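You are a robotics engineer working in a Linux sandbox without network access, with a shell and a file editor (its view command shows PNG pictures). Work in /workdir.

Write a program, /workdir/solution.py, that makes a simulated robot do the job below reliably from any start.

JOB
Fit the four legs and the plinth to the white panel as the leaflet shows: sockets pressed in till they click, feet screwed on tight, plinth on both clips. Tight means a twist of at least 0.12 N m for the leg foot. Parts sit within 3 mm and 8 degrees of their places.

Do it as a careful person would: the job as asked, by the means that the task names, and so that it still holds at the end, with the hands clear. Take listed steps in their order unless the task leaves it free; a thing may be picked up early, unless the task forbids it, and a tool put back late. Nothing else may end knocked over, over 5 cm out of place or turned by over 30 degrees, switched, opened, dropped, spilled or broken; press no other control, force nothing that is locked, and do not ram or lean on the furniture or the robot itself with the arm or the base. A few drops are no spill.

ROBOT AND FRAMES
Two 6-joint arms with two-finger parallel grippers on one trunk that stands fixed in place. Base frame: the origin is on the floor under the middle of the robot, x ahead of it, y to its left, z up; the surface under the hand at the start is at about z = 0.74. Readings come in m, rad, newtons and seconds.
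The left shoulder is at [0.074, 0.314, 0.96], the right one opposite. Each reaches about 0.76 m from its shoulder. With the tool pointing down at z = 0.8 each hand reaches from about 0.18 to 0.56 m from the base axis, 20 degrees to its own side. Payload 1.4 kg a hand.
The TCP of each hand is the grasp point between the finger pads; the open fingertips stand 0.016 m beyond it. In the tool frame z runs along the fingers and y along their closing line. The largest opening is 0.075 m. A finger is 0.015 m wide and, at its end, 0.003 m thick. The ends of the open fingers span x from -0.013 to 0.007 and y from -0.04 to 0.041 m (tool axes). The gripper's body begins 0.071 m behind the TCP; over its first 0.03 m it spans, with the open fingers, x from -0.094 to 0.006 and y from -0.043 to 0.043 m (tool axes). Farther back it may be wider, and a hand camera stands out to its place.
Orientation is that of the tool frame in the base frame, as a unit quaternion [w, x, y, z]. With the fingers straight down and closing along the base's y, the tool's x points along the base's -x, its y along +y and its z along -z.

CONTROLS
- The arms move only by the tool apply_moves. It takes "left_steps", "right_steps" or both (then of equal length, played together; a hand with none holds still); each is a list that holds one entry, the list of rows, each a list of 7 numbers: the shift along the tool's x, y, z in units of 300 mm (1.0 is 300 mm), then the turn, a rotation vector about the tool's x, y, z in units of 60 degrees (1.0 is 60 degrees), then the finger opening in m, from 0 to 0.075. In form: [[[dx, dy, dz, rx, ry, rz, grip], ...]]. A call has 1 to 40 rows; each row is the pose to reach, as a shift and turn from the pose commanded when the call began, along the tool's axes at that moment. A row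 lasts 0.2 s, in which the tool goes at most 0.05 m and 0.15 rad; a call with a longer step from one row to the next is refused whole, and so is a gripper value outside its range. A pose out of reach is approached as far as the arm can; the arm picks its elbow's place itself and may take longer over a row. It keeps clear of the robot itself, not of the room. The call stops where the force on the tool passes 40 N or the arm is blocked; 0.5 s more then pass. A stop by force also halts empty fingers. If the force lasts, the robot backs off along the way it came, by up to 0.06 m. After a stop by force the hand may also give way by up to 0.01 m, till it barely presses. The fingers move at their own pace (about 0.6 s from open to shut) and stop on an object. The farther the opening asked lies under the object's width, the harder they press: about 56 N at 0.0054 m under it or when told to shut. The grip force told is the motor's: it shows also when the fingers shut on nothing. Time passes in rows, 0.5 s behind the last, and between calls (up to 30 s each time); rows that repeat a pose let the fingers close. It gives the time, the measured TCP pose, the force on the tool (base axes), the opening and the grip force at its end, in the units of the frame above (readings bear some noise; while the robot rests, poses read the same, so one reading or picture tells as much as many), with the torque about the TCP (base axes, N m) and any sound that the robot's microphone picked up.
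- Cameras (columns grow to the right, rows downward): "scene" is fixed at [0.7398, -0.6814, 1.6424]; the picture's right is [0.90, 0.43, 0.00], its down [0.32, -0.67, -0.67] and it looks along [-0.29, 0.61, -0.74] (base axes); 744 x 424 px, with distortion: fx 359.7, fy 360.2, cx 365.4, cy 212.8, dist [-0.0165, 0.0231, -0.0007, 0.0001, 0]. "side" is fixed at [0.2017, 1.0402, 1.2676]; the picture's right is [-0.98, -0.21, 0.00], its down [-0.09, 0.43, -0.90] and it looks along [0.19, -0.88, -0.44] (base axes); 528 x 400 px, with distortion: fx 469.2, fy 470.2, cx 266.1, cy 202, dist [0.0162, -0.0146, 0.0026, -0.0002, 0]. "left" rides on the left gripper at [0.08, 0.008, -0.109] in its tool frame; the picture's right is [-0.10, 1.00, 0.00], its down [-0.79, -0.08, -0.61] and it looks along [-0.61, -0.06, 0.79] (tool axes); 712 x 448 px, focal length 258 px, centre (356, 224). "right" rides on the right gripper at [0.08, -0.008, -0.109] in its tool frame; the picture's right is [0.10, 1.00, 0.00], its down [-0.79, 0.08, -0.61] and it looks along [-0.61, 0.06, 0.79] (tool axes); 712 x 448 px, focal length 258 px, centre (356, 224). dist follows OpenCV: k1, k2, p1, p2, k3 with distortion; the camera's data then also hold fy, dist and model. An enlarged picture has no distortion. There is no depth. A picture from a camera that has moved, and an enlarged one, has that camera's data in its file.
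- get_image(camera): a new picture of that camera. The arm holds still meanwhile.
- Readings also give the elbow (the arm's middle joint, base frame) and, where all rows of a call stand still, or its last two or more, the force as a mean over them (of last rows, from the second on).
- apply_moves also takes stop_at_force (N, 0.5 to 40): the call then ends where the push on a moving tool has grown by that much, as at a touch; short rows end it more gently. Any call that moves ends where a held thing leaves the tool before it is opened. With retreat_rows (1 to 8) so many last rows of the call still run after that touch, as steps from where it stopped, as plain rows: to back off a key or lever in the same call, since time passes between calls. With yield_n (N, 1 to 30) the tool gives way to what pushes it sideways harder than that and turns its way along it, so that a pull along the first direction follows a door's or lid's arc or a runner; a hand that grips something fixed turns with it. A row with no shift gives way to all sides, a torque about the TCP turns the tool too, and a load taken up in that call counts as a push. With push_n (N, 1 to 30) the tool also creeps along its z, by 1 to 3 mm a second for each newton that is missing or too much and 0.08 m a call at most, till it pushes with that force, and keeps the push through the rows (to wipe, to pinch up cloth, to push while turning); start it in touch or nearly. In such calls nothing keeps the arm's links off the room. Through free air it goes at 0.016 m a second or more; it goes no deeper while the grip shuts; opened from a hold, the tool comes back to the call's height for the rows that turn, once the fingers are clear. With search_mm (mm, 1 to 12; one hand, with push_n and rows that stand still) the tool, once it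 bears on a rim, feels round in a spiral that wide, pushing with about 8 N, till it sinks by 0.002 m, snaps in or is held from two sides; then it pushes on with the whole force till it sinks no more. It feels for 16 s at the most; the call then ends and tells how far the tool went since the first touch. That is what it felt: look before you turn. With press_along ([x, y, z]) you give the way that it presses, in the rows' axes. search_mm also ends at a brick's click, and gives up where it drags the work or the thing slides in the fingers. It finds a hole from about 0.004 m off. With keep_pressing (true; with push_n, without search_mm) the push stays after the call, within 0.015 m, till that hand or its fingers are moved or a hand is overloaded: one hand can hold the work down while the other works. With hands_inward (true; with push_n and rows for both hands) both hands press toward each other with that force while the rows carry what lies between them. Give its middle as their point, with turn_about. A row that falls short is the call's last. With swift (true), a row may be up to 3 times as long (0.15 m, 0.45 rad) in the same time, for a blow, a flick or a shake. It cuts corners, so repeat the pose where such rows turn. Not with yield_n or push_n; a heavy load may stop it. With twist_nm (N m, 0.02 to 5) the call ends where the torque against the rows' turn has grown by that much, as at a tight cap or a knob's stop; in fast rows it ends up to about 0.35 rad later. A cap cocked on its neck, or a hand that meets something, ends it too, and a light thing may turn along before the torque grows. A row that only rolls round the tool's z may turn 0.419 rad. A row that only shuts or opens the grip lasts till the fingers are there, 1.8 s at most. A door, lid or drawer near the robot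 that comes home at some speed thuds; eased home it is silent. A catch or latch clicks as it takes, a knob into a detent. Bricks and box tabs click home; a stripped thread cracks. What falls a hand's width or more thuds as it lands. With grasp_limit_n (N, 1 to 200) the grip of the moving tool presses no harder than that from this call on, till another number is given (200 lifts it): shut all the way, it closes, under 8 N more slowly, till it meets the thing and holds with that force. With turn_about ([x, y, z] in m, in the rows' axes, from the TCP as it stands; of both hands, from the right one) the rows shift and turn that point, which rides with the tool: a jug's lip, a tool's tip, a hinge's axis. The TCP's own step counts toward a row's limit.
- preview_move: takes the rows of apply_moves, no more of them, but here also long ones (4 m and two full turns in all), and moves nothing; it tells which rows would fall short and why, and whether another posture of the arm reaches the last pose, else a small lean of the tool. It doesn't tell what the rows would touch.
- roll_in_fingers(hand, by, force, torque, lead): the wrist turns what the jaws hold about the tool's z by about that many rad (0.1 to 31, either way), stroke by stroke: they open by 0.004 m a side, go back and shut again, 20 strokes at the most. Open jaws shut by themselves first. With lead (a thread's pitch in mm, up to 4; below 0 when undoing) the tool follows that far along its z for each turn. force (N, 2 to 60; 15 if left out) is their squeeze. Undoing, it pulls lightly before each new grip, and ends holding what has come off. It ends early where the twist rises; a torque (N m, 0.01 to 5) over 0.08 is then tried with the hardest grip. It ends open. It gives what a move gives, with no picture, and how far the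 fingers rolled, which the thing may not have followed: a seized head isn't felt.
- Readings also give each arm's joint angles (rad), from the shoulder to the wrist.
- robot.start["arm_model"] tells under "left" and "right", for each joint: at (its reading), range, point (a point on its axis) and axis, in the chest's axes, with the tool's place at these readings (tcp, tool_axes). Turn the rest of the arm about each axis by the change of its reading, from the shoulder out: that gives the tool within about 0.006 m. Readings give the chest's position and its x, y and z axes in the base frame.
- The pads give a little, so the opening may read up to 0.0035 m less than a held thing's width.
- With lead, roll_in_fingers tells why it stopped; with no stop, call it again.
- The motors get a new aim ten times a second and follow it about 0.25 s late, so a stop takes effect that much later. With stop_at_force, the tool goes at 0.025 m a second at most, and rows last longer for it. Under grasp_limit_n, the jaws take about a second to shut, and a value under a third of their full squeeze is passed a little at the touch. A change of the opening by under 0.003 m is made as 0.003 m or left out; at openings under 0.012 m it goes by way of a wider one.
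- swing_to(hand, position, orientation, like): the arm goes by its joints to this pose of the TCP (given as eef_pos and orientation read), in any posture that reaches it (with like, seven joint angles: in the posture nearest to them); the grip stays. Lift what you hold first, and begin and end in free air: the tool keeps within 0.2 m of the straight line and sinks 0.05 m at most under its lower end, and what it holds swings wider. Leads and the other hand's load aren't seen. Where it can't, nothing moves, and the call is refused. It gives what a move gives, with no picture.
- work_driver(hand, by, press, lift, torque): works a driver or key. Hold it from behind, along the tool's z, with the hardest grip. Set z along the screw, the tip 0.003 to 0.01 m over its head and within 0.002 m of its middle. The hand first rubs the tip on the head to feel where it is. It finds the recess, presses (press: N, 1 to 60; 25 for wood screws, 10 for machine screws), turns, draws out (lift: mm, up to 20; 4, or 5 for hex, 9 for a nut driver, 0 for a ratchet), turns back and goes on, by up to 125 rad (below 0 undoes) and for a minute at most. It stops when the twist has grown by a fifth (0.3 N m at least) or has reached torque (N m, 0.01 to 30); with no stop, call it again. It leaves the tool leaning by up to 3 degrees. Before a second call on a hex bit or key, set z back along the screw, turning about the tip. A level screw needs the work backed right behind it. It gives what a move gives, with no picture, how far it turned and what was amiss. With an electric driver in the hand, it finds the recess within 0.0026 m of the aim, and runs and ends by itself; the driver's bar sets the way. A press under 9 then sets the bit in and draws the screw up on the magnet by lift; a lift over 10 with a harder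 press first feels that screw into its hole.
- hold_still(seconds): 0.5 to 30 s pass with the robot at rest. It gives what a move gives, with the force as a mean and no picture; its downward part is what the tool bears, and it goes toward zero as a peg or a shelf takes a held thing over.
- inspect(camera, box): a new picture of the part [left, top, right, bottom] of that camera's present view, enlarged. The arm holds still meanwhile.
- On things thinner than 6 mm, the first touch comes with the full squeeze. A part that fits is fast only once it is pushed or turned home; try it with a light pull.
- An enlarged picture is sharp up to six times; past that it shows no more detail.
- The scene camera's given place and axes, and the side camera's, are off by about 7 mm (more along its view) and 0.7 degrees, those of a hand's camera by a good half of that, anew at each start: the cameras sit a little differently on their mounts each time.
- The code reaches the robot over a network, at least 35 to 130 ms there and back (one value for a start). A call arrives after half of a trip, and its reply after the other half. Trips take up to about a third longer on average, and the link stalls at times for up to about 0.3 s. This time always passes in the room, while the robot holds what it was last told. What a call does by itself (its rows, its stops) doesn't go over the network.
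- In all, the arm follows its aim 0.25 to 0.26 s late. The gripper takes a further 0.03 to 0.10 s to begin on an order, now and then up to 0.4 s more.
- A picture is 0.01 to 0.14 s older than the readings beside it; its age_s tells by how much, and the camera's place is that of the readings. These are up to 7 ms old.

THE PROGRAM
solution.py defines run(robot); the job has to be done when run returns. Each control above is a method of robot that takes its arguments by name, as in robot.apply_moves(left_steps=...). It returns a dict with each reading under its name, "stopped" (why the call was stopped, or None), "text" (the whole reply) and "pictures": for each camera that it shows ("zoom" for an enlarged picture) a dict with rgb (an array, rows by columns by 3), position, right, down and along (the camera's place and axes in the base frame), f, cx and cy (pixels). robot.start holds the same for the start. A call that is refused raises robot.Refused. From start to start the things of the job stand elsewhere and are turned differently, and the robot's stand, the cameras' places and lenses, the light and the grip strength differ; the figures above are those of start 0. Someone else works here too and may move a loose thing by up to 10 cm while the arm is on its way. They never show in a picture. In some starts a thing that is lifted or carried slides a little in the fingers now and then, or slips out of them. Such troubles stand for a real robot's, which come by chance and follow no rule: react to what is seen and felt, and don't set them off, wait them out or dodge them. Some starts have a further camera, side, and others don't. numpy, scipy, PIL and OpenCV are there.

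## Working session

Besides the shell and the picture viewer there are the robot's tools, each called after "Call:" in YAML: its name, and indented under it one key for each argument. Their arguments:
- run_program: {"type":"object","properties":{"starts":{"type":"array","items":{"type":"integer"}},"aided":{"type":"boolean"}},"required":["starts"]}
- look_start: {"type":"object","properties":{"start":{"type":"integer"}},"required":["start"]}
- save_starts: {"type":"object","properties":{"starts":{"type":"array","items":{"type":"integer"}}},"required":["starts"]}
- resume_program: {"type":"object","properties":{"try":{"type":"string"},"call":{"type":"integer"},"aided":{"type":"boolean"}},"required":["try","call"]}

Start 0 reads:
clock: 0.0
left_eef_pos: [0.2208, 0.504, 1.0006]
left_orientation: [0.0, -0.001, 1.0, 0.007]
left_contact_force: [0.8, -0.1, -0.6]
left_torque: [0.04, -0.03, 0.02]
left_gripper_width: 0.0751
left_finger_force: 0.1
left_joint angles: [-0.778, 0.058, 0.0, 1.686, 1.389, 1.581, -0.775]
left_elbow: [0.0851, 0.3249, 1.2239]
right_eef_pos: [0.325, -0.0801, 0.9603]
right_orientation: [0.004, -0.002, 1.0, 0.0]
right_contact_force: [0.1, 0.6, -0.3]
right_torque: [0.01, -0.02, 0.03]
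right_gripper_width: 0.0751
right_finger_force: 0.1
right_joint angles: [0.621, 0.412, 0.0, 1.403, 1.319, 1.574, 0.616]
right_elbow: [0.1619, -0.2272, 1.202]
chest position: [-0.0001, 0.0, 0.96]
chest axes: [[1.0, -0.0002, 0.0], [0.0002, 1.0, 0.0], [0.0, 0.0, 1.0]]
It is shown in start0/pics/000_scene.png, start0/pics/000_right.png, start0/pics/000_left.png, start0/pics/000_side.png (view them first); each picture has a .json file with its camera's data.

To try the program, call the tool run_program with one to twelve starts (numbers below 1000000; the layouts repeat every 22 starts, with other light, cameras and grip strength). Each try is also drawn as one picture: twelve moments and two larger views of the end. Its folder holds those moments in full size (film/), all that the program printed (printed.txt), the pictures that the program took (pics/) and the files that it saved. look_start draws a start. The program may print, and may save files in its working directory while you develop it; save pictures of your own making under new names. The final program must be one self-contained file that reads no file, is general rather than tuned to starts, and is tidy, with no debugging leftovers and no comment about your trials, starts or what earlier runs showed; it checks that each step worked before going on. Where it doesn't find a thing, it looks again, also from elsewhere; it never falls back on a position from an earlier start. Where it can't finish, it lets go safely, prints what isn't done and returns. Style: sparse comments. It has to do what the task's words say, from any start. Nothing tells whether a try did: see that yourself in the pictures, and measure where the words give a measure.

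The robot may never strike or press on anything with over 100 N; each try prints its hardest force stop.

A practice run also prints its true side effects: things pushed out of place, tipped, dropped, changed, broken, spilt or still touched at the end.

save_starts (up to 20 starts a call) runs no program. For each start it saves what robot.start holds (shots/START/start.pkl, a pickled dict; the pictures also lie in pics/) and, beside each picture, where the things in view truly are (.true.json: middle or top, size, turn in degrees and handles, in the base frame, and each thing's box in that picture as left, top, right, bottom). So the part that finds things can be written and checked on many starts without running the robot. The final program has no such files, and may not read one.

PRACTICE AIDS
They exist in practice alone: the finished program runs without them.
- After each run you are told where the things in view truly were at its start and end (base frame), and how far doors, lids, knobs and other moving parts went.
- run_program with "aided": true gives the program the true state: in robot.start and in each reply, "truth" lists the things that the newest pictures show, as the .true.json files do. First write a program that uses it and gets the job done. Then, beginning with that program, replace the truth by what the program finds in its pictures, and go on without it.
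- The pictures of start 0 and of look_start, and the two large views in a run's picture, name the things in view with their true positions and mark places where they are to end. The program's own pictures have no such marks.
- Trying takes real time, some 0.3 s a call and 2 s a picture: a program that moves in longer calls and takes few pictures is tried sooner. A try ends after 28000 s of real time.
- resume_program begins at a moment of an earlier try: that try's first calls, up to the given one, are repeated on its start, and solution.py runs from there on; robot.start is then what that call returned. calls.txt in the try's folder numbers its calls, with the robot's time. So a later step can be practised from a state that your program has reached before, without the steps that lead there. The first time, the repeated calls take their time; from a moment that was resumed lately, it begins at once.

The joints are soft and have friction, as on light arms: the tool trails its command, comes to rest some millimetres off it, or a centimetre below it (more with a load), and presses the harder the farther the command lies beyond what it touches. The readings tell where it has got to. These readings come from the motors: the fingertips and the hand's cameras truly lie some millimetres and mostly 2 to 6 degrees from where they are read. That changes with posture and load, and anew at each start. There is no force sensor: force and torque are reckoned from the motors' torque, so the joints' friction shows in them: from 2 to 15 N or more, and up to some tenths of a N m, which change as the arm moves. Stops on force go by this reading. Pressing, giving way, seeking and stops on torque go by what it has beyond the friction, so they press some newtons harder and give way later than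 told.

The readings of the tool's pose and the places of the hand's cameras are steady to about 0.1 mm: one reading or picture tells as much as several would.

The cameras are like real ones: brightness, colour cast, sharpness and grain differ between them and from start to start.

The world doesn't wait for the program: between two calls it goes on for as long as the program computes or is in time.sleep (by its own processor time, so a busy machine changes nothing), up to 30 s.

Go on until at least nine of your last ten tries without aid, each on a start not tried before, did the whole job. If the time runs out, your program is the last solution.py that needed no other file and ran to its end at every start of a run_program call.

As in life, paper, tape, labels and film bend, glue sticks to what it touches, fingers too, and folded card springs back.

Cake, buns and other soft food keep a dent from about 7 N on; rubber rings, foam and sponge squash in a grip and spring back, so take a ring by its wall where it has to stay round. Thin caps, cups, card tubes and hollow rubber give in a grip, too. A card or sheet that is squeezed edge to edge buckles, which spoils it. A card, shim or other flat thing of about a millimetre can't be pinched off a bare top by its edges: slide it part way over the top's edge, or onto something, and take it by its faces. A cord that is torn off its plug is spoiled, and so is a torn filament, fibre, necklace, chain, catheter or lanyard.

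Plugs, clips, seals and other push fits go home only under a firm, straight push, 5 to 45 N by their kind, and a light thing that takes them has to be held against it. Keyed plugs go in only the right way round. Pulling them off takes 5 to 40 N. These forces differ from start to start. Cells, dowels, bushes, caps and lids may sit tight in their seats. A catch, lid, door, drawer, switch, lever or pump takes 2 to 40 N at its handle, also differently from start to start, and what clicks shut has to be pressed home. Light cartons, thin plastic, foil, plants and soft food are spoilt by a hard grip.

```bash
cd /workdir; ls -laR . | head -50; cat start0/pics/*.json; nproc; free -g; python3 -c "import cv2, numpy, scipy; print(cv2.__version__, numpy.__version__, scipy.__version__)"; python3 --version; pip list 2>/dev/null
```

```text
.:
total 16
drwxr-xr-x  4 agent agent 4096 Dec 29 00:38 .
drwxr-xr-x 22 root  root  4096 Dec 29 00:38 ..
drwxr-xr-x  2 agent agent 4096 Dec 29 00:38 pics
drwxr-xr-x  3 agent agent 4096 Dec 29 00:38 start0

./pics:
total 8
drwxr-xr-x 2 agent agent 4096 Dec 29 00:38 .
drwxr-xr-x 4 agent agent 4096 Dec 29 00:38 ..

./start0:
total 12
drwxr-xr-x 3 agent agent 4096 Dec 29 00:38 .
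drwxr-xr-x 4 agent agent 4096 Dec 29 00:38 ..
drwxr-xr-x 2 agent agent 4096 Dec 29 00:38 pics

./start0/pics:
total 1548
drwxr-xr-x 2 agent agent   4096 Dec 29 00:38 .
drwxr-xr-x 3 agent agent   4096 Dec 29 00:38 ..
-rw-r--r-- 1 agent agent    198 Jan  1  1970 000_left.json
-rw-r--r-- 1 agent agent 385122 Jan  1  1970 000_left.png
-rw-r--r-- 1 agent agent    198 Jan  1  1970 000_right.json
-rw-r--r-- 1 agent agent 392681 Jan  1  1970 000_right.png
-rw-r--r-- 1 agent agent    277 Jan  1  1970 000_scene.json
-rw-r--r-- 1 agent agent 457515 Jan  1  1970 000_scene.png
-rw-r--r-- 1 agent agent    276 Jan  1  1970 000_side.json
-rw-r--r-- 1 agent agent 317888 Jan  1  1970 000_side.png
{"position": [0.1418, 0.5109, 1.1087], "right": [0.0952, 0.9954, 0.0143], "down": [0.7872, -0.0841, 0.611], "along": [0.6094, -0.0469, -0.7915], "f": 258.0, "cx": 356.0, "cy": 224.0, "age_s": 0.038}{"position": [0.2444, -0.088, 1.0675], "right": [-0.102, 0.9948, -0.0004], "down": [0.7813, 0.0804, 0.6189], "along": [0.6157, 0.0629, -0.7854], "f": 258.0, "cx": 356.0, "cy": 224.0, "age_s": 0.051}{"position": [0.7398, -0.6814, 1.6424], "right": [0.9043, 0.4269, 0.0], "down": [0.3152, -0.6676, -0.6745], "along": [-0.2879, 0.6099, -0.7383], "f": 359.7, "cx": 365.4, "cy": 212.8, "fy": 360.2, "dist": [-0.0165, 0.0231, -0.0007, 0.0001, 0], "model": "radial", "age_s": 0.076}{"position": [0.2017, 1.0402, 1.2676], "right": [-0.9778, -0.2094, 0.0], "down": [-0.0921, 0.43, -0.8981], "along": [0.1881, -0.8782, -0.4397], "f": 469.2, "cx": 266.1, "cy": 202.0, "fy": 470.2, "dist": [0.0162, -0.0146, 0.0026, -0.0002, 0], "model": "radial", "age_s": 0.103}2
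               total        used        free      shared  buff/cache   available
Mem:               3           0           3           0           0           3
Swap:              0           0           0
4.12.0 2.3.5 1.16.1
Python 3.13.15
```

View /workdir/start0/pics/000_scene.png

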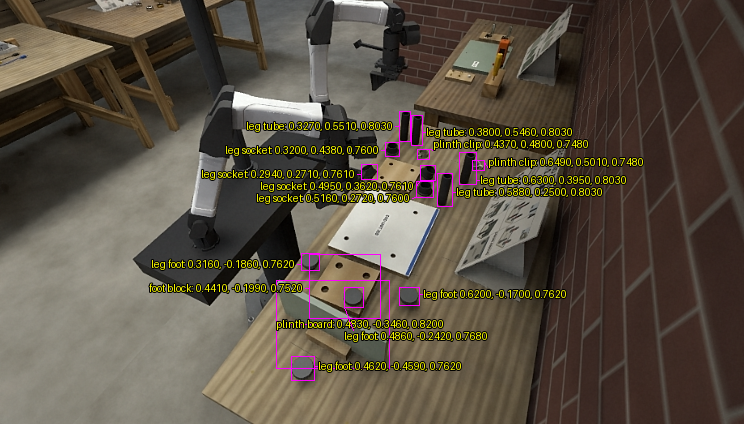

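View /workdir/start0/pics/000_right.png

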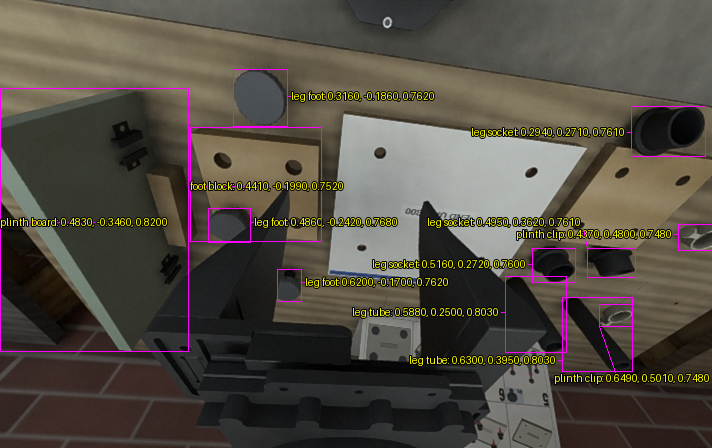

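View /workdir/start0/pics/000_left.png

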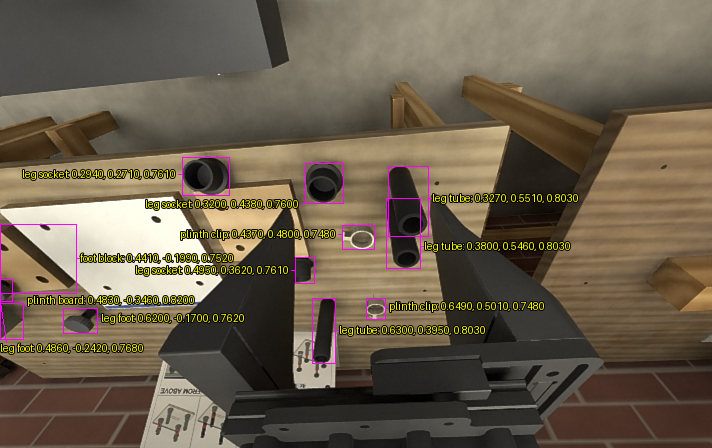

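View /workdir/start0/pics/000_side.png

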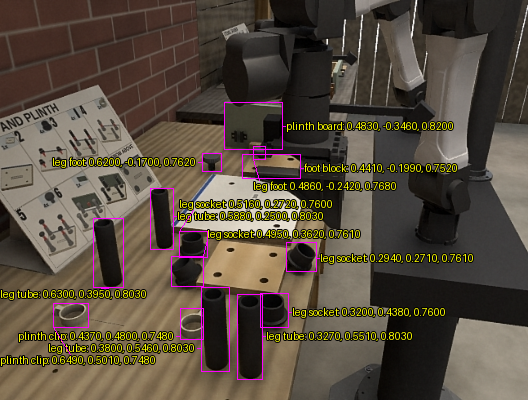

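Call:
save_starts:
  starts: [0,1,2,3,4,5,6,7,8,9,10,11,12,13,14,15,16,17,18,19]

```text
shots/0: start.pkl, pics/000_scene.true.json, pics/000_right.true.json, pics/000_left.true.json, pics/000_side.true.json
shots/1: start.pkl, pics/000_scene.true.json, pics/000_right.true.json, pics/000_left.true.json, pics/000_side.true.json
shots/2: start.pkl, pics/000_scene.true.json, pics/000_right.true.json, pics/000_left.true.json, pics/000_side.true.json
shots/3: start.pkl, pics/000_scene.true.json, pics/000_right.true.json, pics/000_left.true.json, pics/000_side.true.json
shots/4: start.pkl, pics/000_scene.true.json, pics/000_right.true.json, pics/000_left.true.json, pics/000_side.true.json
shots/5: start.pkl, pics/000_scene.true.json, pics/000_right.true.json, pics/000_left.true.json, pics/000_side.true.json
shots/6: start.pkl, pics/000_scene.true.json, pics/000_right.true.json, pics/000_left.true.json, pics/000_side.true.json
shots/7: start.pkl, pics/000_scene.true.json, pics/000_right.true.json, pics/000_left.true.json, pics/000_side.true.json
shots/8: start.pkl, pics/000_scene.true.json, pics/000_right.true.json, pics/000_left.true.json, pics/000_side.true.json
shots/9: start.pkl, pics/000_scene.true.json, pics/000_right.true.json, pics/000_left.true.json, pics/000_side.true.json
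shots/10: start.pkl, pics/000_scene.true.json, pics/000_right.true.json, pics/000_left.true.json, pics/000_side.true.json
shots/11: start.pkl, pics/000_scene.true.json, pics/000_right.true.json, pics/000_left.true.json, pics/000_side.true.json
shots/12: start.pkl, pics/000_scene.true.json, pics/000_right.true.json, pics/000_left.true.json, pics/000_side.true.json
shots/13: start.pkl, pics/000_scene.true.json, pics/000_right.true.json, pics/000_left.true.json, pics/000_side.true.json
shots/14: start.pkl, pics/000_scene.true.json, pics/000_right.true.json, pics/000_left.true.json, pics/000_side.true.json
shots/15: start.pkl, pics/000_scene.true.json, pics/000_right.true.json, pics/000_left.true.json, pics/000_side.true.json
shots/16: start.pkl, pics/000_scene.true.json, pics/000_right.true.json, pics/000_left.true.json, pics/000_side.true.json
shots/17: start.pkl, pics/000_scene.true.json, pics/000_right.true.json, pics/000_left.true.json, pics/000_side.true.json
shots/18: start.pkl, pics/000_scene.true.json, pics/000_right.true.json, pics/000_left.true.json, pics/000_side.true.json
shots/19: start.pkl, pics/000_scene.true.json, pics/000_right.true.json, pics/000_left.true.json, pics/000_side.true.json
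```

```bash
cd /workdir; cat > solution.py <<'E'
import numpy as np
from PIL import Image
def run(robot):
    s=robot.start
    for k,v in s.items():
        if k!='pictures': print(k, v)
    print(dir(robot))
    for cam,box in [('scene',[450,150,590,290]),('side',[0,80,160,280]),('side',[0,80,80,180]),('side',[50,80,150,200]),('side',[0,170,110,280])]:
        r=robot.inspect(camera=cam,box=box)
        print(r['text']); print(r.keys())
        print({k:v for k,v in r['pictures']['zoom'].items() if k!='rgb'}, r['pictures']['zoom']['rgb'].shape)
E
```

```text
(no output)
```

Call:
run_program:
  starts: [0]
  aided: true

```text
start 0: the program ran to its end; ended at 0 s after 5 calls; force stops 0; side effects: none; picture: runs/002_start0/film.png
truly, at the start (base frame, m): leg tube middle [0.327, 0.551, 0.803], turned -177.0 degrees; leg tube middle [0.63, 0.395, 0.803], turned -165.0 degrees; leg tube middle [0.38, 0.546, 0.803], turned -6.0 degrees; leg tube middle [0.588, 0.25, 0.803], turned 83.0 degrees; plinth clip middle [0.437, 0.48, 0.748], turned 169.0 degrees; plinth clip middle [0.649, 0.501, 0.748], turned -98.0 degrees; plinth board middle [0.483, -0.346, 0.82], turned 176.0 degrees; leg socket middle [0.32, 0.438, 0.76], turned 172.0 degrees; leg socket middle [0.294, 0.271, 0.761], turned 79.0 degrees; leg socket middle [0.495, 0.362, 0.761], turned -69.0 degrees; leg socket middle [0.516, 0.272, 0.76], turned -19.0 degrees; leg foot middle [0.316, -0.186, 0.762], turned -17.0 degrees; leg foot middle [0.62, -0.17, 0.762], turned 180.0 degrees; leg foot middle [0.462, -0.459, 0.762], turned 180.0 degrees; leg foot middle [0.486, -0.242, 0.768], turned -88.0 degrees; foot block middle [0.441, -0.199, 0.752], turned -88.0 degrees
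truly, at the end (base frame, m): leg tube middle [0.327, 0.551, 0.803], turned -177.0 degrees; leg tube middle [0.63, 0.395, 0.803], turned -165.0 degrees; leg tube middle [0.38, 0.546, 0.803], turned -6.0 degrees; leg tube middle [0.588, 0.25, 0.803], turned 83.0 degrees; plinth clip middle [0.437, 0.48, 0.748], turned 169.0 degrees; plinth clip middle [0.649, 0.501, 0.748], turned -98.0 degrees; plinth board middle [0.483, -0.346, 0.82], turned 176.0 degrees; leg socket middle [0.32, 0.438, 0.76], turned 172.0 degrees; leg socket middle [0.294, 0.271, 0.761], turned 79.0 degrees; leg socket middle [0.495, 0.362, 0.761], turned -69.0 degrees; leg socket middle [0.516, 0.272, 0.76], turned -19.0 degrees; leg foot middle [0.316, -0.186, 0.762], turned -17.0 degrees; leg foot middle [0.62, -0.17, 0.762], turned 180.0 degrees; leg foot middle [0.462, -0.459, 0.762], turned 180.0 degrees; leg foot middle [0.486, -0.242, 0.768], turned -88.0 degrees; foot block middle [0.441, -0.199, 0.752], turned -88.0 degrees
049, -0.008], [-0.0049, 1.0, 0.0004], [0.008, 0.0004, -1.0]]}}
['Refused', '__class__', '__delattr__', '__dict__', '__dir__', '__doc__', '__eq__', '__firstlineno__', '__format__', '__ge__', '__getattr__', '__getattribute__', '__getstate__', '__gt__', '__hash__', '__init__', '__init_subclass__', '__le__', '__lt__', '__module__', '__ne__', '__new__', '__reduce__', '__reduce_ex__', '__repr__', '__setattr__', '__sizeof__', '__static_attributes__', '__str__', '__subclasshook__', '__weakref__', '_answer', '_n', 'start']
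3.02 times; it has an f, cx and cy of its own
dict_keys(['stopped', 'text', '3.02 times; it has an f, cx and cy of its own', 'truth', 'pictures'])
{'position': array([ 0.7398, -0.6814,  1.6424]), 'right': array([0.9043, 0.4269, 0.    ]), 'down': array([ 0.3152, -0.6676, -0.6745]), 'along': array([-0.2879,  0.6099, -0.7383]), 'f': 1085.9, 'cx': -95.8, 'cy': 189.4, 'age_s': 0.069} (423, 744, 3)
2.00 times; it has an f, cx and cy of its own
dict_keys(['stopped', 'text', '2.00 times; it has an f, cx and cy of its own', 'truth', 'pictures'])
{'position': array([0.2017, 1.0402, 1.2676]), 'right': array([-0.9778, -0.2094,  0.    ]), 'down': array([-0.0921,  0.43  , -0.8981]), 'along': array([ 0.1881, -0.8782, -0.4397]), 'f': 939.1, 'cx': 534.3, 'cy': 243.9, 'age_s': 0.099} (399, 528, 3)
4.00 times; it has an f, cx and cy of its own
dict_keys(['stopped', 'text', '4.00 times; it has an f, cx and cy of its own', 'truth', 'pictures'])
{'position': array([0.2017, 1.0402, 1.2676]), 'right': array([-0.9778, -0.2094,  0.    ]), 'down': array([-0.0921,  0.43  , -0.8981]), 'along': array([ 0.1881, -0.8782, -0.4397]), 'f': 1876.6, 'cx': 1068.0, 'cy': 487.3, 'age_s': 0.083} (399, 528, 3)
3.33 times; it has an f, cx and cy of its own
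dict_keys(['stopped', 'text', '3.33 times; it has an f, cx and cy of its own', 'truth', 'pictures'])
{'position': array([0.2017, 1.0402, 1.2676]), 'right': array([-0.9778, -0.2094,  0.    ]), 'down': array([-0.0921,  0.43  , -0.8981]), 'along': array([ 0.1881, -0.8782, -0.4397]), 'f': 1564.0, 'cx': 816.5, 'cy': 405.9, 'age_s': 0.066} (399, 528, 3)
3.64 times; it has an f, cx and cy of its own
dict_keys(['stopped', 'text', '3.64 times; it has an f, cx and cy of its own', 'truth', 'pictures'])
{'position': array([0.2017, 1.0402, 1.2676]), 'right': array([-0.9778, -0.2094,  0.    ]), 'down': array([-0.0921,  0.43  , -0.8981]), 'along': array([ 0.1881, -0.8782, -0.4397]), 'f': 1708.0, 'cx': 972.0, 'cy': 117.3, 'age_s': 0.059} (399, 528, 3)
```

```bash
cd /workdir; ls -R runs | head -50; cat runs/002_start0/printed.txt | cut -c1-6000; cat runs/002_start0/calls.txt; cat shots/0/pics/000_scene.true.json; ls shots/0 shots/0/pics
```

```text
runs:
002_start0

runs/002_start0:
calls.txt
film
film.png
pics
printed.txt
solution.py

runs/002_start0/film:
00_0s.png
01_0s.png
02_0s.png
03_0s.png
04_0s.png
05_0s.png
06_0s.png
07_0s.png
08_0s.png
09_0s.png
10_0s.png
11_0s.png

runs/002_start0/pics:
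000_left.json
000_left.png
000_right.json
000_right.png
000_scene.json
000_scene.png
000_side.json
000_side.png
001_zoom.json
001_zoom.png
002_zoom.json
002_zoom.png
003_zoom.json
003_zoom.png
004_zoom.json
004_zoom.png
005_zoom.json
005_zoom.png
stopped None
text clock: 0.0
left_eef_pos: [0.2208, 0.504, 1.0006]
left_orientation: [0.0, -0.001, 1.0, 0.007]
left_contact_force: [0.8, -0.1, -0.6]
left_torque: [0.04, -0.03, 0.02]
left_gripper_width: 0.0751
left_finger_force: 0.1
left_joint angles: [-0.778, 0.058, 0.0, 1.686, 1.389, 1.581, -0.775]
left_elbow: [0.0851, 0.3249, 1.2239]
right_eef_pos: [0.325, -0.0801, 0.9603]
right_orientation: [0.004, -0.002, 1.0, 0.0]
right_contact_force: [0.1, 0.6, -0.3]
right_torque: [0.01, -0.02, 0.03]
right_gripper_width: 0.0751
right_finger_force: 0.1
right_joint angles: [0.621, 0.412, 0.0, 1.403, 1.319, 1.574, 0.616]
right_elbow: [0.1619, -0.2272, 1.202]
chest position: [-0.0001, 0.0, 0.96]
chest axes: [[1.0, -0.0002, 0.0], [0.0002, 1.0, 0.0], [0.0, 0.0, 1.0]]
clock 0.0
left_eef_pos [0.2208, 0.504, 1.0006]
left_orientation [0.0, -0.001, 1.0, 0.007]
left_contact_force [0.8, -0.1, -0.6]
left_torque [0.04, -0.03, 0.02]
left_gripper_width 0.0751
left_finger_force 0.1
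left_joint angles [-0.778, 0.058, 0.0, 1.686, 1.389, 1.581, -0.775]
left_elbow [0.0851, 0.3249, 1.2239]
right_eef_pos [0.325, -0.0801, 0.9603]
right_orientation [0.004, -0.002, 1.0, 0.0]
right_contact_force [0.1, 0.6, -0.3]
right_torque [0.01, -0.02, 0.03]
right_gripper_width 0.0751
right_finger_force 0.1
right_joint angles [0.621, 0.412, 0.0, 1.403, 1.319, 1.574, 0.616]
right_elbow [0.1619, -0.2272, 1.202]
chest position [-0.0001, 0.0, 0.96]
chest axes [[1.0, -0.0002, 0.0], [0.0002, 1.0, 0.0], [0.0, 0.0, 1.0]]
truth [{'name': 'leg tube', 'centre': [0.327, 0.551, 0.803], 'size': [0.034, 0.034, 0.126], 'yaw': -177.0, 'tilt': 0, 'foot_top_z': [0.74, 0.866]}, {'name': 'leg tube', 'centre': [0.63, 0.395, 0.803], 'size': [0.034, 0.034, 0.126], 'yaw': -165.0, 'tilt': 0, 'foot_top_z': [0.74, 0.866]}, {'name': 'leg tube', 'centre': [0.38, 0.546, 0.803], 'size': [0.034, 0.034, 0.126], 'yaw': -6.0, 'tilt': 0, 'foot_top_z': [0.74, 0.866]}, {'name': 'leg tube', 'centre': [0.588, 0.25, 0.803], 'size': [0.034, 0.034, 0.126], 'yaw': 83.0, 'tilt': 0, 'foot_top_z': [0.74, 0.866]}, {'name': 'plinth clip', 'centre': [0.437, 0.48, 0.748], 'size': [0.042, 0.056, 0.016], 'yaw': 169.0, 'tilt': 0, 'foot_top_z': [0.74, 0.756]}, {'name': 'plinth clip', 'centre': [0.649, 0.501, 0.748], 'size': [0.042, 0.056, 0.016], 'yaw': -98.0, 'tilt': 0, 'foot_top_z': [0.74, 0.756]}, {'name': 'plinth board', 'centre': [0.483, -0.346, 0.82], 'size': [0.3, 0.024, 0.145], 'yaw': 176.0, 'tilt': 0, 'foot_top_z': [0.748, 0.893]}, {'name': 'leg socket', 'centre': [0.32, 0.438, 0.76], 'size': [0.056, 0.056, 0.041], 'yaw': 172.0, 'tilt': 0, 'foot_top_z': [0.74, 0.781]}, {'name': 'leg socket', 'centre': [0.294, 0.271, 0.761], 'size': [0.056, 0.056, 0.041], 'yaw': 79.0, 'tilt': 27, 'foot_top_z': [0.728, 0.794]}, {'name':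 'leg socket', 'centre': [0.495, 0.362, 0.761], 'size': [0.056, 0.056, 0.041], 'yaw': -69.0, 'tilt': 27, 'foot_top_z': [0.728, 0.794]}, {'name': 'leg socket', 'centre': [0.516, 0.272, 0.76], 'size': [0.056, 0.056, 0.041], 'yaw': -19.0, 'tilt': 0, 'foot_top_z': [0.74, 0.781]}, {'name': 'leg foot', 'centre': [0.316, -0.186, 0.762], 'size': [0.052, 0.052, 0.044], 'yaw': -17.0, 'tilt': 0, 'foot_top_z': [0.74, 0.784]}, {'name': 'leg foot', 'centre': [0.62, -0.17, 0.762], 'size': [0.052, 0.052, 0.044], 'yaw': 180.0, 'tilt': 0, 'foot_top_z': [0.74, 0.784]}, {'name': 'leg foot', 'centre': [0.462, -0.459, 0.762], 'size': [0.052, 0.052, 0.044], 'yaw': 180.0, 'tilt': 0, 'foot_top_z': [0.74, 0.784]}, {'name': 'leg foot', 'centre': [0.486, -0.242, 0.768], 'size': [0.052, 0.052, 0.044], 'yaw': -88.0, 'tilt': 0, 'foot_top_z': [0.746, 0.79]}, {'name': 'foot block', 'centre': [0.441, -0.199, 0.752], 'size': [0.15, 0.15, 0.024], 'yaw': -88.0, 'tilt': 0, 'foot_top_z': [0.74, 0.764]}]
arm_model {'left': {'at': [-0.77824, 0.0576, 0.0, 1.68529, 1.38928, 1.58162, -0.77545], 'range': [[-2.58309, 3.01942], [-1.53589, 2.05949], [0.0, 0.0], [0.03491, 3.05433], [-1.53589, 1.53589], [0.03491, 3.10669], [-2.05949, 2.05949]], 'point': [[0.06, 0.3, -0.0409], [0.0743, 0.314, 0.0], [0.0743, 0.314, 0.0], [0.0851, 0.3247, 0.2636], [0.2643, 0.5013, 0.2807], [0.2929, 0.5296, 0.2071], [0.2648, 0.5024, 0.1715]], 'axis': [[0.0, 0.0, -1.0], [-0.702, 0.7122, 0.0], [0.0, 0.0, 0.0], [-0.702, 0.7122, 0.0], [-0.702, 0.7122, 0.0], [0.7122, 0.7019, 0.0096], [0.0007, -0.0144, 0.9999]], 'slides': [False, False, False, False, False, False, False], 'tcp': [0.2207, 0.5041, 0.0405], 'tool_axes': [[-1.0, -0.0028, 0.0007], [-0.0028, 0.9999, 0.0144], [-0.0007, 0.0144, -0.9999]]}, 'right': {'at': [0.62116, 0.41137, 0.0, 1.40359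, 1.31982, 1.57516, 0.61628], 'range': [[-2.58309, 3.01942], [-1.53589, 2.05949], [0.0, 0.0], [0.03491, 3.05433], [-1.53589, 1.53589], [0.03491, 3.10669], [-2.05949, 2.05949]], 'point': [[0.06, -0.3, -0.0409], [0.0763, -0.2883, 0.0], [0.0763, -0.2883, 0.0], [0.1621, -0.2269, 0.242], [0.3672, -0.0801, 0.241], [0.3998, -0.0569, 0.1672], [0.3679, -0.0799, 0.1317]], 'axis': [[0.0, 0.0, 1.0], [-0.5819, 0.8133, 0.0], [0.0, 0.0, 0.0], [-0.5819, 0.8133, 0.0], [-0.5819, 0.8133, 0.0], [-0.8132, -0.5819, -0.0068], [0.008, 0.0004, -1.0]], 'slides': [False, False, False, False, False, False, False], 'tcp': [0.325, -0.08, 0.0003], 'tool_axes': [[-1.0, -0.0049, -0.008], [-0.0049, 1.0, 0.0004], [0.008, 0.0004, -1.0]]}}
['Refused', '__class__', '__delattr__', '__dict__', '__dir__', '__doc__', '__eq__', '__firstlineno__', '__format__', '__ge__', '__getattr__', '__getattribute__', '__getstate__', '__gt__', '__hash__', '__init__', '__init_subclass__', '__le__', '__lt__', '__module__', '__ne__', '__new__', '__reduce__', '__reduce_ex__', '__repr__', '__setattr__', '__sizeof__', '__static_attributes__', '__str__', '__subclasshook__', '__weakref__', '_answer', '_n', 'start']
3.02 times; it has an f, cx and cy of its own
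dict_keys(['stopped', 'text', '3.02 times; it has an f, cx and cy of its own', 'truth', 'pictures'])
{'position': array([ 0.7398, -0.6814,  1.6424]), 'right': array([0.9043, 0.4269, 0.    ]), 'down': array([ 0.3152, -0.6676, -0.6745]), 'along': array([-0.2879,  0.6099, -0.7383]), 'f': 1085.9, 'cx': -95.8, 'cy': 189.4, 'age_s': 0.069} (423, 744, 3)
2.00 times; it has an f, cx and cy of its own
dict_keys(['stopped', 'text', '2.00 times; it has an f, cx and cy of its own', 'truth', 'pictures'])
{'position': array([0.2017, 1.0402, 1.2676]), 'right': array([-0.9778, -0.2094,  0.    ]), 'down': array([-0.0921,  0.43  , -0.8981]), 'along': array([ 0.1881, -0.8782, -0.4397]), 'f': 939.1, 'cx': 534.3, 'cy': 243.9, 'age_s': 0.099} (399, 528, 3)
4.00 times; it has an f, cx and cy of its own
dict_keys(['stopped', 'text', '4.00 times; it has an f, cx and cy of its own', 'truth', 'pictures'])
{'position': array([0.2017, 1.0402, 1.2676]), 'right': array([-0.9778, -0.2094,  0.    ]), 'down': array([-0.0921,  0.43  , -0.8981]), 'along': array([ 0.1881, -0.8782, -0.4397]), 'f': 1876.6, 'cx': 1068.0, 'cy': 487.3, 'age_s': 0.083} (399, 528, 3)
3.33 times; it has an f, cx and cy of its own
dict_keys(['stopped', 'text', '3.33 times; it has an f, cx and cy of its own', 'truth', 'pictures'])
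{'position': array([0.2017, 1.0402, 1.2676]), 'right': array([-0.9778, -0.2094,  0.    ]), 'down': array([-0.0921,  0.43  , -0.8981]), 'along': array([ 0.1881, -0.8782, -0.4397]), 'f': 1564.0, 'cx': 816.5, 'cy': 405.9, 'age_s': 0.066} (399, 528, 3)
3.64 times; it has an f, cx and cy of its own
dict_keys(['stopped', 'text', '3.64 times; it has an f, cx and cy of its own', 'truth', 'pictures'])
{'position': array([0.2017, 1.0402, 1.2676]), 'right': array([-0.9778, -0.2094,  0.    ]), 'down': array([-0.0921,  0.43  , -0.8981]), 'along': array([ 0.1881, -0.8782, -0.4397]), 'f': 1708.0, 'cx': 972.0, 'cy': 117.3, 'age_s': 0.059} (399, 528, 3)
1 0.1 s inspect
2 0.1 s inspect
3 0.2 s inspect
4 0.2 s inspect
5 0.3 s inspect
{"time_s": 0.0, "things": [{"name": "leg tube", "centre": [0.327, 0.551, 0.803], "size": [0.034, 0.034, 0.126], "yaw": -177.0, "tilt": 0, "foot_top_z": [0.74, 0.866], "box": [399, 111, 410, 141]}, {"name": "leg tube", "centre": [0.63, 0.395, 0.803], "size": [0.034, 0.034, 0.126], "yaw": -165.0, "tilt": 0, "foot_top_z": [0.74, 0.866], "box": [459, 152, 476, 184]}, {"name": "leg tube", "centre": [0.38, 0.546, 0.803], "size": [0.034, 0.034, 0.126], "yaw": -6.0, "tilt": 0, "foot_top_z": [0.74, 0.866], "box": [411, 115, 422, 145]}, {"name": "leg tube", "centre": [0.588, 0.25, 0.803], "size": [0.034, 0.034, 0.126], "yaw": 83.0, "tilt": 0, "foot_top_z": [0.74, 0.866], "box": [437, 173, 452, 206]}, {"name": "plinth clip", "centre": [0.437, 0.48, 0.748], "size": [0.042, 0.056, 0.016], "yaw": 169.0, "tilt": 0, "foot_top_z": [0.74, 0.756], "box": [417, 149, 429, 159]}, {"name": "plinth clip", "centre": [0.649, 0.501, 0.748], "size": [0.042, 0.056, 0.016], "yaw": -98.0, "tilt": 0, "foot_top_z": [0.74, 0.756], "box": [472, 160, 484, 170]}, {"name": "plinth board", "centre":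 [0.483, -0.346, 0.82], "size": [0.3, 0.024, 0.145], "yaw": 176.0, "tilt": 0, "foot_top_z": [0.748, 0.893], "box": [276, 280, 389, 368]}, {"name": "leg socket", "centre": [0.32, 0.438, 0.76], "size": [0.056, 0.056, 0.041], "yaw": 172.0, "tilt": 0, "foot_top_z": [0.74, 0.781], "box": [385, 142, 399, 156]}, {"name": "leg socket", "centre": [0.294, 0.271, 0.761], "size": [0.056, 0.056, 0.041], "yaw": 79.0, "tilt": 27, "foot_top_z": [0.728, 0.794], "box": [361, 164, 377, 179]}, {"name": "leg socket", "centre": [0.495, 0.362, 0.761], "size": [0.056, 0.056, 0.041], "yaw": -69.0, "tilt": 27, "foot_top_z": [0.728, 0.794], "box": [420, 165, 435, 180]}, {"name": "leg socket", "centre": [0.516, 0.272, 0.76], "size": [0.056, 0.056, 0.041], "yaw": -19.0, "tilt": 0, "foot_top_z": [0.74, 0.781], "box": [416, 181, 433, 197]}, {"name": "leg foot", "centre": [0.316, -0.186, 0.762], "size": [0.052, 0.052, 0.044], "yaw": -17.0, "tilt": 0, "foot_top_z": [0.74, 0.784], "box": [301, 253, 319, 270]}, {"name": "leg foot", "centre": [0.62, -0.17, 0.762], "size": [0.052, 0.052, 0.044], "yaw": 180.0, "tilt": 0, "foot_top_z": [0.74, 0.784], "box": [399, 287, 419, 305]}, {"name": "leg foot", "centre": [0.462, -0.459, 0.762], "size": [0.052, 0.052, 0.044], "yaw": 180.0, "tilt": 0, "foot_top_z": [0.74, 0.784], "box": [291, 356, 314, 380]}, {"name": "leg foot", "centre": [0.486, -0.242, 0.768], "size": [0.052, 0.052, 0.044], "yaw": -88.0, "tilt": 0, "foot_top_z": [0.746, 0.79], "box": [344, 287, 363, 307]}, {"name": "foot block", "centre": [0.441, -0.199, 0.752], "size": [0.15, 0.15, 0.024], "yaw": -88.0, "tilt": 0, "foot_top_z": [0.74, 0.764], "box": [309, 254, 380, 318]}]}shots/0:
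pics
start.pkl

shots/0/pics:
000_left.json
000_left.png
000_left.true.json
000_right.json
000_right.png
000_right.true.json
000_scene.json
000_scene.png
000_scene.true.json
000_side.json
000_side.png
000_side.true.json
```

View /workdir/runs/002_start0/pics/001_zoom.png

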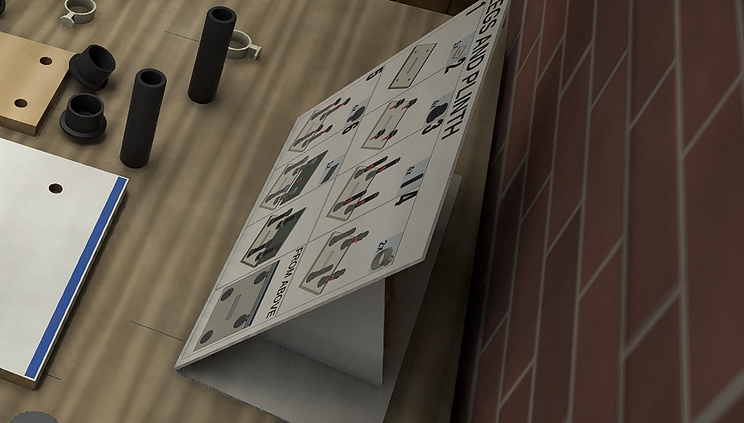

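View /workdir/runs/002_start0/pics/002_zoom.png

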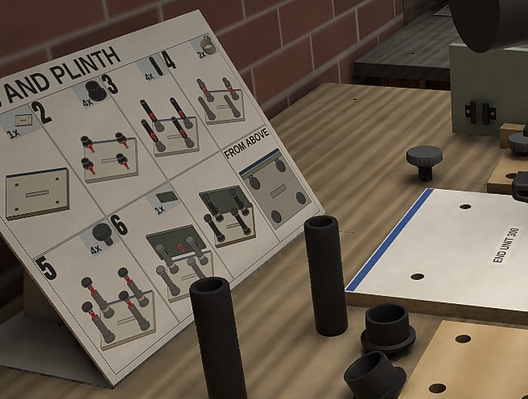

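View /workdir/runs/002_start0/film.png

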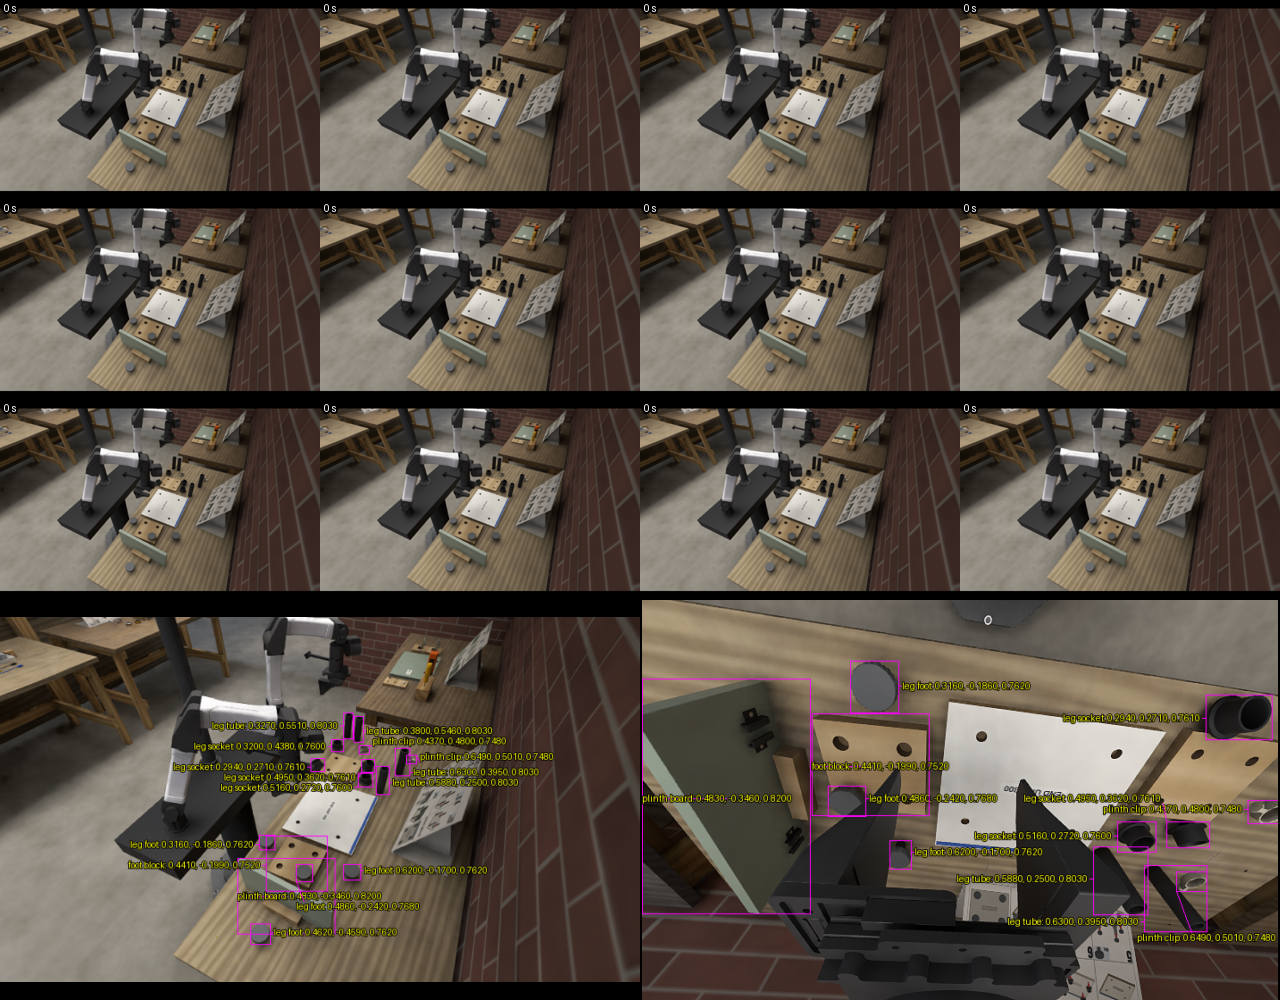

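```bash
cd /workdir; cat > /tmp/mont.py <<'E'
import pickle, numpy as np, cv2, json
for cam in ['scene','left','right','side']:
    ims=[]
    for s in range(20):
        d=pickle.load(open(f'shots/{s}/start.pkl','rb'))
        if cam in d['pictures']:
            im=d['pictures'][cam]['rgb'][:,:,::-1].copy()
            if cam=='scene': print(s, im.shape, {k:np.round(v,3).tolist() if not isinstance(v,str) else v for k,v in d['pictures'][cam].items() if k!='rgb'}, d['left_eef_pos'], d['right_eef_pos'], d['chest position'])
            im=cv2.resize(im,(600,360))
        else: im=np.zeros((360,600,3),np.uint8)
        cv2.putText(im,str(s),(5,25),0,1,(0,255,255),2)
        ims.append(im)
    for k in range(3):
        sub=(ims+[ims[0]*0]*7)[k*9:k*9+9]
        cv2.imwrite(f'/tmp/m_{cam}_{k}.png',np.vstack([np.hstack(sub[i*3:i*3+3]) for i in range(3)]))
E
python3 /tmp/mont.py
```

```text
0 (424, 744, 3) {'position': [0.74, -0.681, 1.642], 'right': [0.904, 0.427, 0.0], 'down': [0.315, -0.668, -0.674], 'along': [-0.288, 0.61, -0.738], 'f': 359.7, 'cx': 365.4, 'cy': 212.8, 'fy': 360.2, 'dist': [-0.016, 0.023, -0.001, 0.0, 0.0], 'model': 'radial', 'age_s': 0.076} [0.2208, 0.504, 1.0006] [0.325, -0.0801, 0.9603] [-0.0001, 0.0, 0.96]
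1 (424, 744, 3) {'position': [0.2, -0.714, 1.611], 'right': [0.87, -0.492, 0.0], 'down': [-0.362, -0.64, -0.677], 'along': [0.333, 0.59, -0.736], 'f': 369.2, 'cx': 365.4, 'cy': 212.8, 'fy': 369.7, 'dist': [-0.016, 0.023, -0.001, 0.0, 0.0], 'model': 'radial', 'age_s': 0.104} [0.2481, 0.4797, 0.9595] [0.2632, -0.0661, 1.0074] [-0.0, -0.0001, 0.96]
2 (424, 744, 3) {'position': [0.485, 1.117, 1.729], 'right': [-0.984, 0.176, 0.0], 'down': [0.112, 0.63, -0.768], 'along': [-0.135, -0.756, -0.64], 'f': 515.5, 'cx': 365.4, 'cy': 212.8, 'fy': 516.2, 'dist': [-0.016, 0.023, -0.001, 0.0, 0.0], 'model': 'radial', 'age_s': 0.047} [0.2236, 0.5025, 0.9964] [0.3225, -0.0947, 0.9604] [-0.0001, -0.0001, 0.9597]
3 (424, 744, 3) {'position': [0.755, -0.686, 1.487], 'right': [0.897, 0.442, 0.0], 'down': [0.301, -0.61, -0.733], 'along': [-0.324, 0.657, -0.681], 'f': 353.4, 'cx': 365.4, 'cy': 212.8, 'fy': 353.9, 'dist': [-0.016, 0.023, -0.001, 0.0, 0.0], 'model': 'radial', 'age_s': 0.078} [0.2551, 0.593, 0.9626] [0.2735, -0.0252, 0.9601] [-0.0, 0.0, 0.96]
4 (424, 744, 3) {'position': [-0.018, -0.935, 1.896], 'right': [0.923, -0.385, 0.0], 'down': [-0.292, -0.699, -0.653], 'along': [0.252, 0.603, -0.757], 'f': 459.1, 'cx': 365.4, 'cy': 212.8, 'fy': 459.7, 'dist': [-0.016, 0.023, -0.001, 0.0, 0.0], 'model': 'radial', 'age_s': 0.027} [0.2565, 0.4705, 0.9584] [0.2656, -0.4562, 0.9588] [-0.0001, 0.0, 0.9602]
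5 (424, 744, 3) {'position': [0.653, 1.207, 1.641], 'right': [-0.984, 0.176, 0.0], 'down': [0.101, 0.567, -0.817], 'along': [-0.144, -0.805, -0.576], 'f': 551.3, 'cx': 365.4, 'cy': 212.8, 'fy': 552.1, 'dist': [-0.016, 0.023, -0.001, 0.0, 0.0], 'model': 'radial', 'age_s': 0.104} [0.2367, 0.4917, 1.0215] [0.3137, -0.1063, 0.9635] [0.0001, 0.0001, 0.9601]
6 (424, 744, 3) {'position': [0.744, -0.615, 1.687], 'right': [0.773, 0.635, 0.0], 'down': [0.518, -0.63, -0.578], 'along': [-0.367, 0.447, -0.816], 'f': 319.1, 'cx': 365.4, 'cy': 212.8, 'fy': 319.5, 'dist': [-0.016, 0.023, -0.001, 0.0, 0.0], 'model': 'radial', 'age_s': 0.093} [0.2563, 0.4701, 0.9583] [0.2605, -0.082, 1.0027] [0.0002, -0.0001, 0.9599]
7 (424, 744, 3) {'position': [0.275, 1.494, 1.946], 'right': [-0.997, -0.08, 0.0], 'down': [-0.049, 0.606, -0.794], 'along': [0.064, -0.792, -0.608], 'f': 555.3, 'cx': 365.4, 'cy': 212.8, 'fy': 556.0, 'dist': [-0.016, 0.023, -0.001, 0.0, 0.0], 'model': 'radial', 'age_s': 0.044} [0.3, 0.3038, 1.0121] [0.301, -0.3907, 0.9554] [-0.0002, 0.0002, 0.96]
8 (424, 744, 3) {'position': [-0.478, 0.751, 2.196], 'right': [-0.597, -0.802, 0.0], 'down': [-0.59, 0.439, -0.678], 'along': [0.544, -0.405, -0.735], 'f': 555.3, 'cx': 365.4, 'cy': 212.8, 'fy': 556.0, 'dist': [-0.016, 0.023, -0.001, 0.0, 0.0], 'model': 'radial', 'age_s': 0.093} [0.2768, 0.1904, 1.0286] [0.3218, -0.0934, 0.9596] [-0.0001, 0.0, 0.9601]
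9 (424, 744, 3) {'position': [0.64, 1.359, 1.988], 'right': [-0.971, 0.24, 0.0], 'down': [0.15, 0.605, -0.782], 'along': [-0.188, -0.759, -0.623], 'f': 555.3, 'cx': 365.4, 'cy': 212.8, 'fy': 556.0, 'dist': [-0.016, 0.023, -0.001, 0.0, 0.0], 'model': 'radial', 'age_s': 0.078} [0.2672, 0.4577, 0.9578] [0.3118, -0.1155, 0.9853] [-0.0001, 0.0, 0.9601]
10 (424, 744, 3) {'position': [0.265, 0.797, 1.581], 'right': [-0.979, -0.203, 0.0], 'down': [-0.147, 0.708, -0.69], 'along': [0.14, -0.676, -0.723], 'f': 336.6, 'cx': 365.4, 'cy': 212.8, 'fy': 337.0, 'dist': [-0.016, 0.023, -0.001, 0.0, 0.0], 'model': 'radial', 'age_s': 0.102} [0.3086, 0.2463, 0.9878] [0.2693, -0.0524, 0.9601] [0.0002, 0.0001, 0.9599]
11 (424, 744, 3) {'position': [-0.263, 0.711, 1.91], 'right': [-0.668, -0.744, 0.0], 'down': [-0.559, 0.501, -0.661], 'along': [0.492, -0.441, -0.751], 'f': 536.7, 'cx': 365.4, 'cy': 212.8, 'fy': 537.4, 'dist': [-0.016, 0.023, -0.001, 0.0, 0.0], 'model': 'radial', 'age_s': 0.067} [0.2822, 0.2746, 1.0095] [0.3014, -0.3902, 0.9552] [0.0001, -0.0, 0.9598]
12 (424, 744, 3) {'position': [-0.087, -0.954, 2.224], 'right': [0.883, -0.469, 0.0], 'down': [-0.361, -0.679, -0.639], 'along': [0.3, 0.564, -0.769], 'f': 555.3, 'cx': 365.4, 'cy': 212.8, 'fy': 556.0, 'dist': [-0.016, 0.023, -0.001, 0.0, 0.0], 'model': 'radial', 'age_s': 0.101} [0.2319, 0.4958, 1.0013] [0.3195, -0.0954, 0.9604] [0.0001, 0.0, 0.9599]
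13 (424, 744, 3) {'position': [-0.138, -0.534, 2.046], 'right': [0.659, -0.752, 0.0], 'down': [-0.618, -0.541, -0.571], 'along': [0.43, 0.376, -0.821], 'f': 555.3, 'cx': 365.4, 'cy': 212.8, 'fy': 556.0, 'dist': [-0.016, 0.023, -0.001, 0.0, 0.0], 'model': 'radial', 'age_s': 0.135} [0.3538, 0.3473, 0.9608] [0.2701, -0.0297, 0.9607] [0.0001, 0.0001, 0.9598]
14 (424, 744, 3) {'position': [0.025, -0.629, 1.725], 'right': [0.818, -0.575, 0.0], 'down': [-0.446, -0.635, -0.631], 'along': [0.363, 0.516, -0.776], 'f': 428.4, 'cx': 365.4, 'cy': 212.8, 'fy': 429.0, 'dist': [-0.016, 0.023, -0.001, 0.0, 0.0], 'model': 'radial', 'age_s': 0.036} [0.2488, 0.4819, 1.0202] [0.3062, -0.3005, 1.0207] [0.0, 0.0, 0.9601]
15 (424, 744, 3) {'position': [-0.472, -0.829, 2.309], 'right': [0.664, -0.748, 0.0], 'down': [-0.584, -0.519, -0.624], 'along': [0.467, 0.414, -0.781], 'f': 555.3, 'cx': 365.4, 'cy': 212.8, 'fy': 556.0, 'dist': [-0.016, 0.023, -0.001, 0.0, 0.0], 'model': 'radial', 'age_s': 0.091} [0.2797, 0.4336, 1.0032] [0.3066, -0.3, 1.0041] [0.0, -0.0, 0.96]
16 (424, 744, 3) {'position': [0.093, -1.049, 2.284], 'right': [0.954, -0.3, 0.0], 'down': [-0.237, -0.753, -0.614], 'along': [0.184, 0.585, -0.79], 'f': 555.3, 'cx': 365.4, 'cy': 212.8, 'fy': 556.0, 'dist': [-0.016, 0.023, -0.001, 0.0, 0.0], 'model': 'radial', 'age_s': 0.064} [0.2521, 0.59, 0.9606] [0.2984, -0.3981, 0.9571] [-0.0001, 0.0, 0.96]
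17 (424, 744, 3) {'position': [-0.076, 0.877, 1.414], 'right': [-0.746, -0.666, 0.0], 'down': [-0.386, 0.432, -0.815], 'along': [0.543, -0.608, -0.579], 'f': 555.3, 'cx': 365.4, 'cy': 212.8, 'fy': 556.0, 'dist': [-0.016, 0.023, -0.001, 0.0, 0.0], 'model': 'radial', 'age_s': 0.027} [0.2941, 0.3287, 0.9592] [0.2741, -0.0197, 0.9595] [0.0001, 0.0, 0.96]
18 (424, 744, 3) {'position': [-0.209, -0.845, 2.29], 'right': [0.773, -0.634, 0.0], 'down': [-0.504, -0.615, -0.606], 'along': [0.384, 0.469, -0.796], 'f': 555.3, 'cx': 365.4, 'cy': 212.8, 'fy': 556.0, 'dist': [-0.016, 0.023, -0.001, 0.0, 0.0], 'model': 'radial', 'age_s': 0.079} [0.2452, 0.4886, 0.9976] [0.3081, -0.1261, 0.9604] [0.0001, -0.0001, 0.96]
19 (424, 744, 3) {'position': [0.17, -0.669, 1.751], 'right': [0.892, -0.452, 0.0], 'down': [-0.384, -0.758, -0.528], 'along': [0.239, 0.471, -0.849], 'f': 319.0, 'cx': 365.4, 'cy': 212.8, 'fy': 319.5, 'dist': [-0.016, 0.023, -0.001, 0.0, 0.0], 'model': 'radial', 'age_s': 0.052} [0.2777, 0.4413, 0.9583] [0.2455, -0.4862, 0.9582] [0.0001, -0.0001, 0.96]
```

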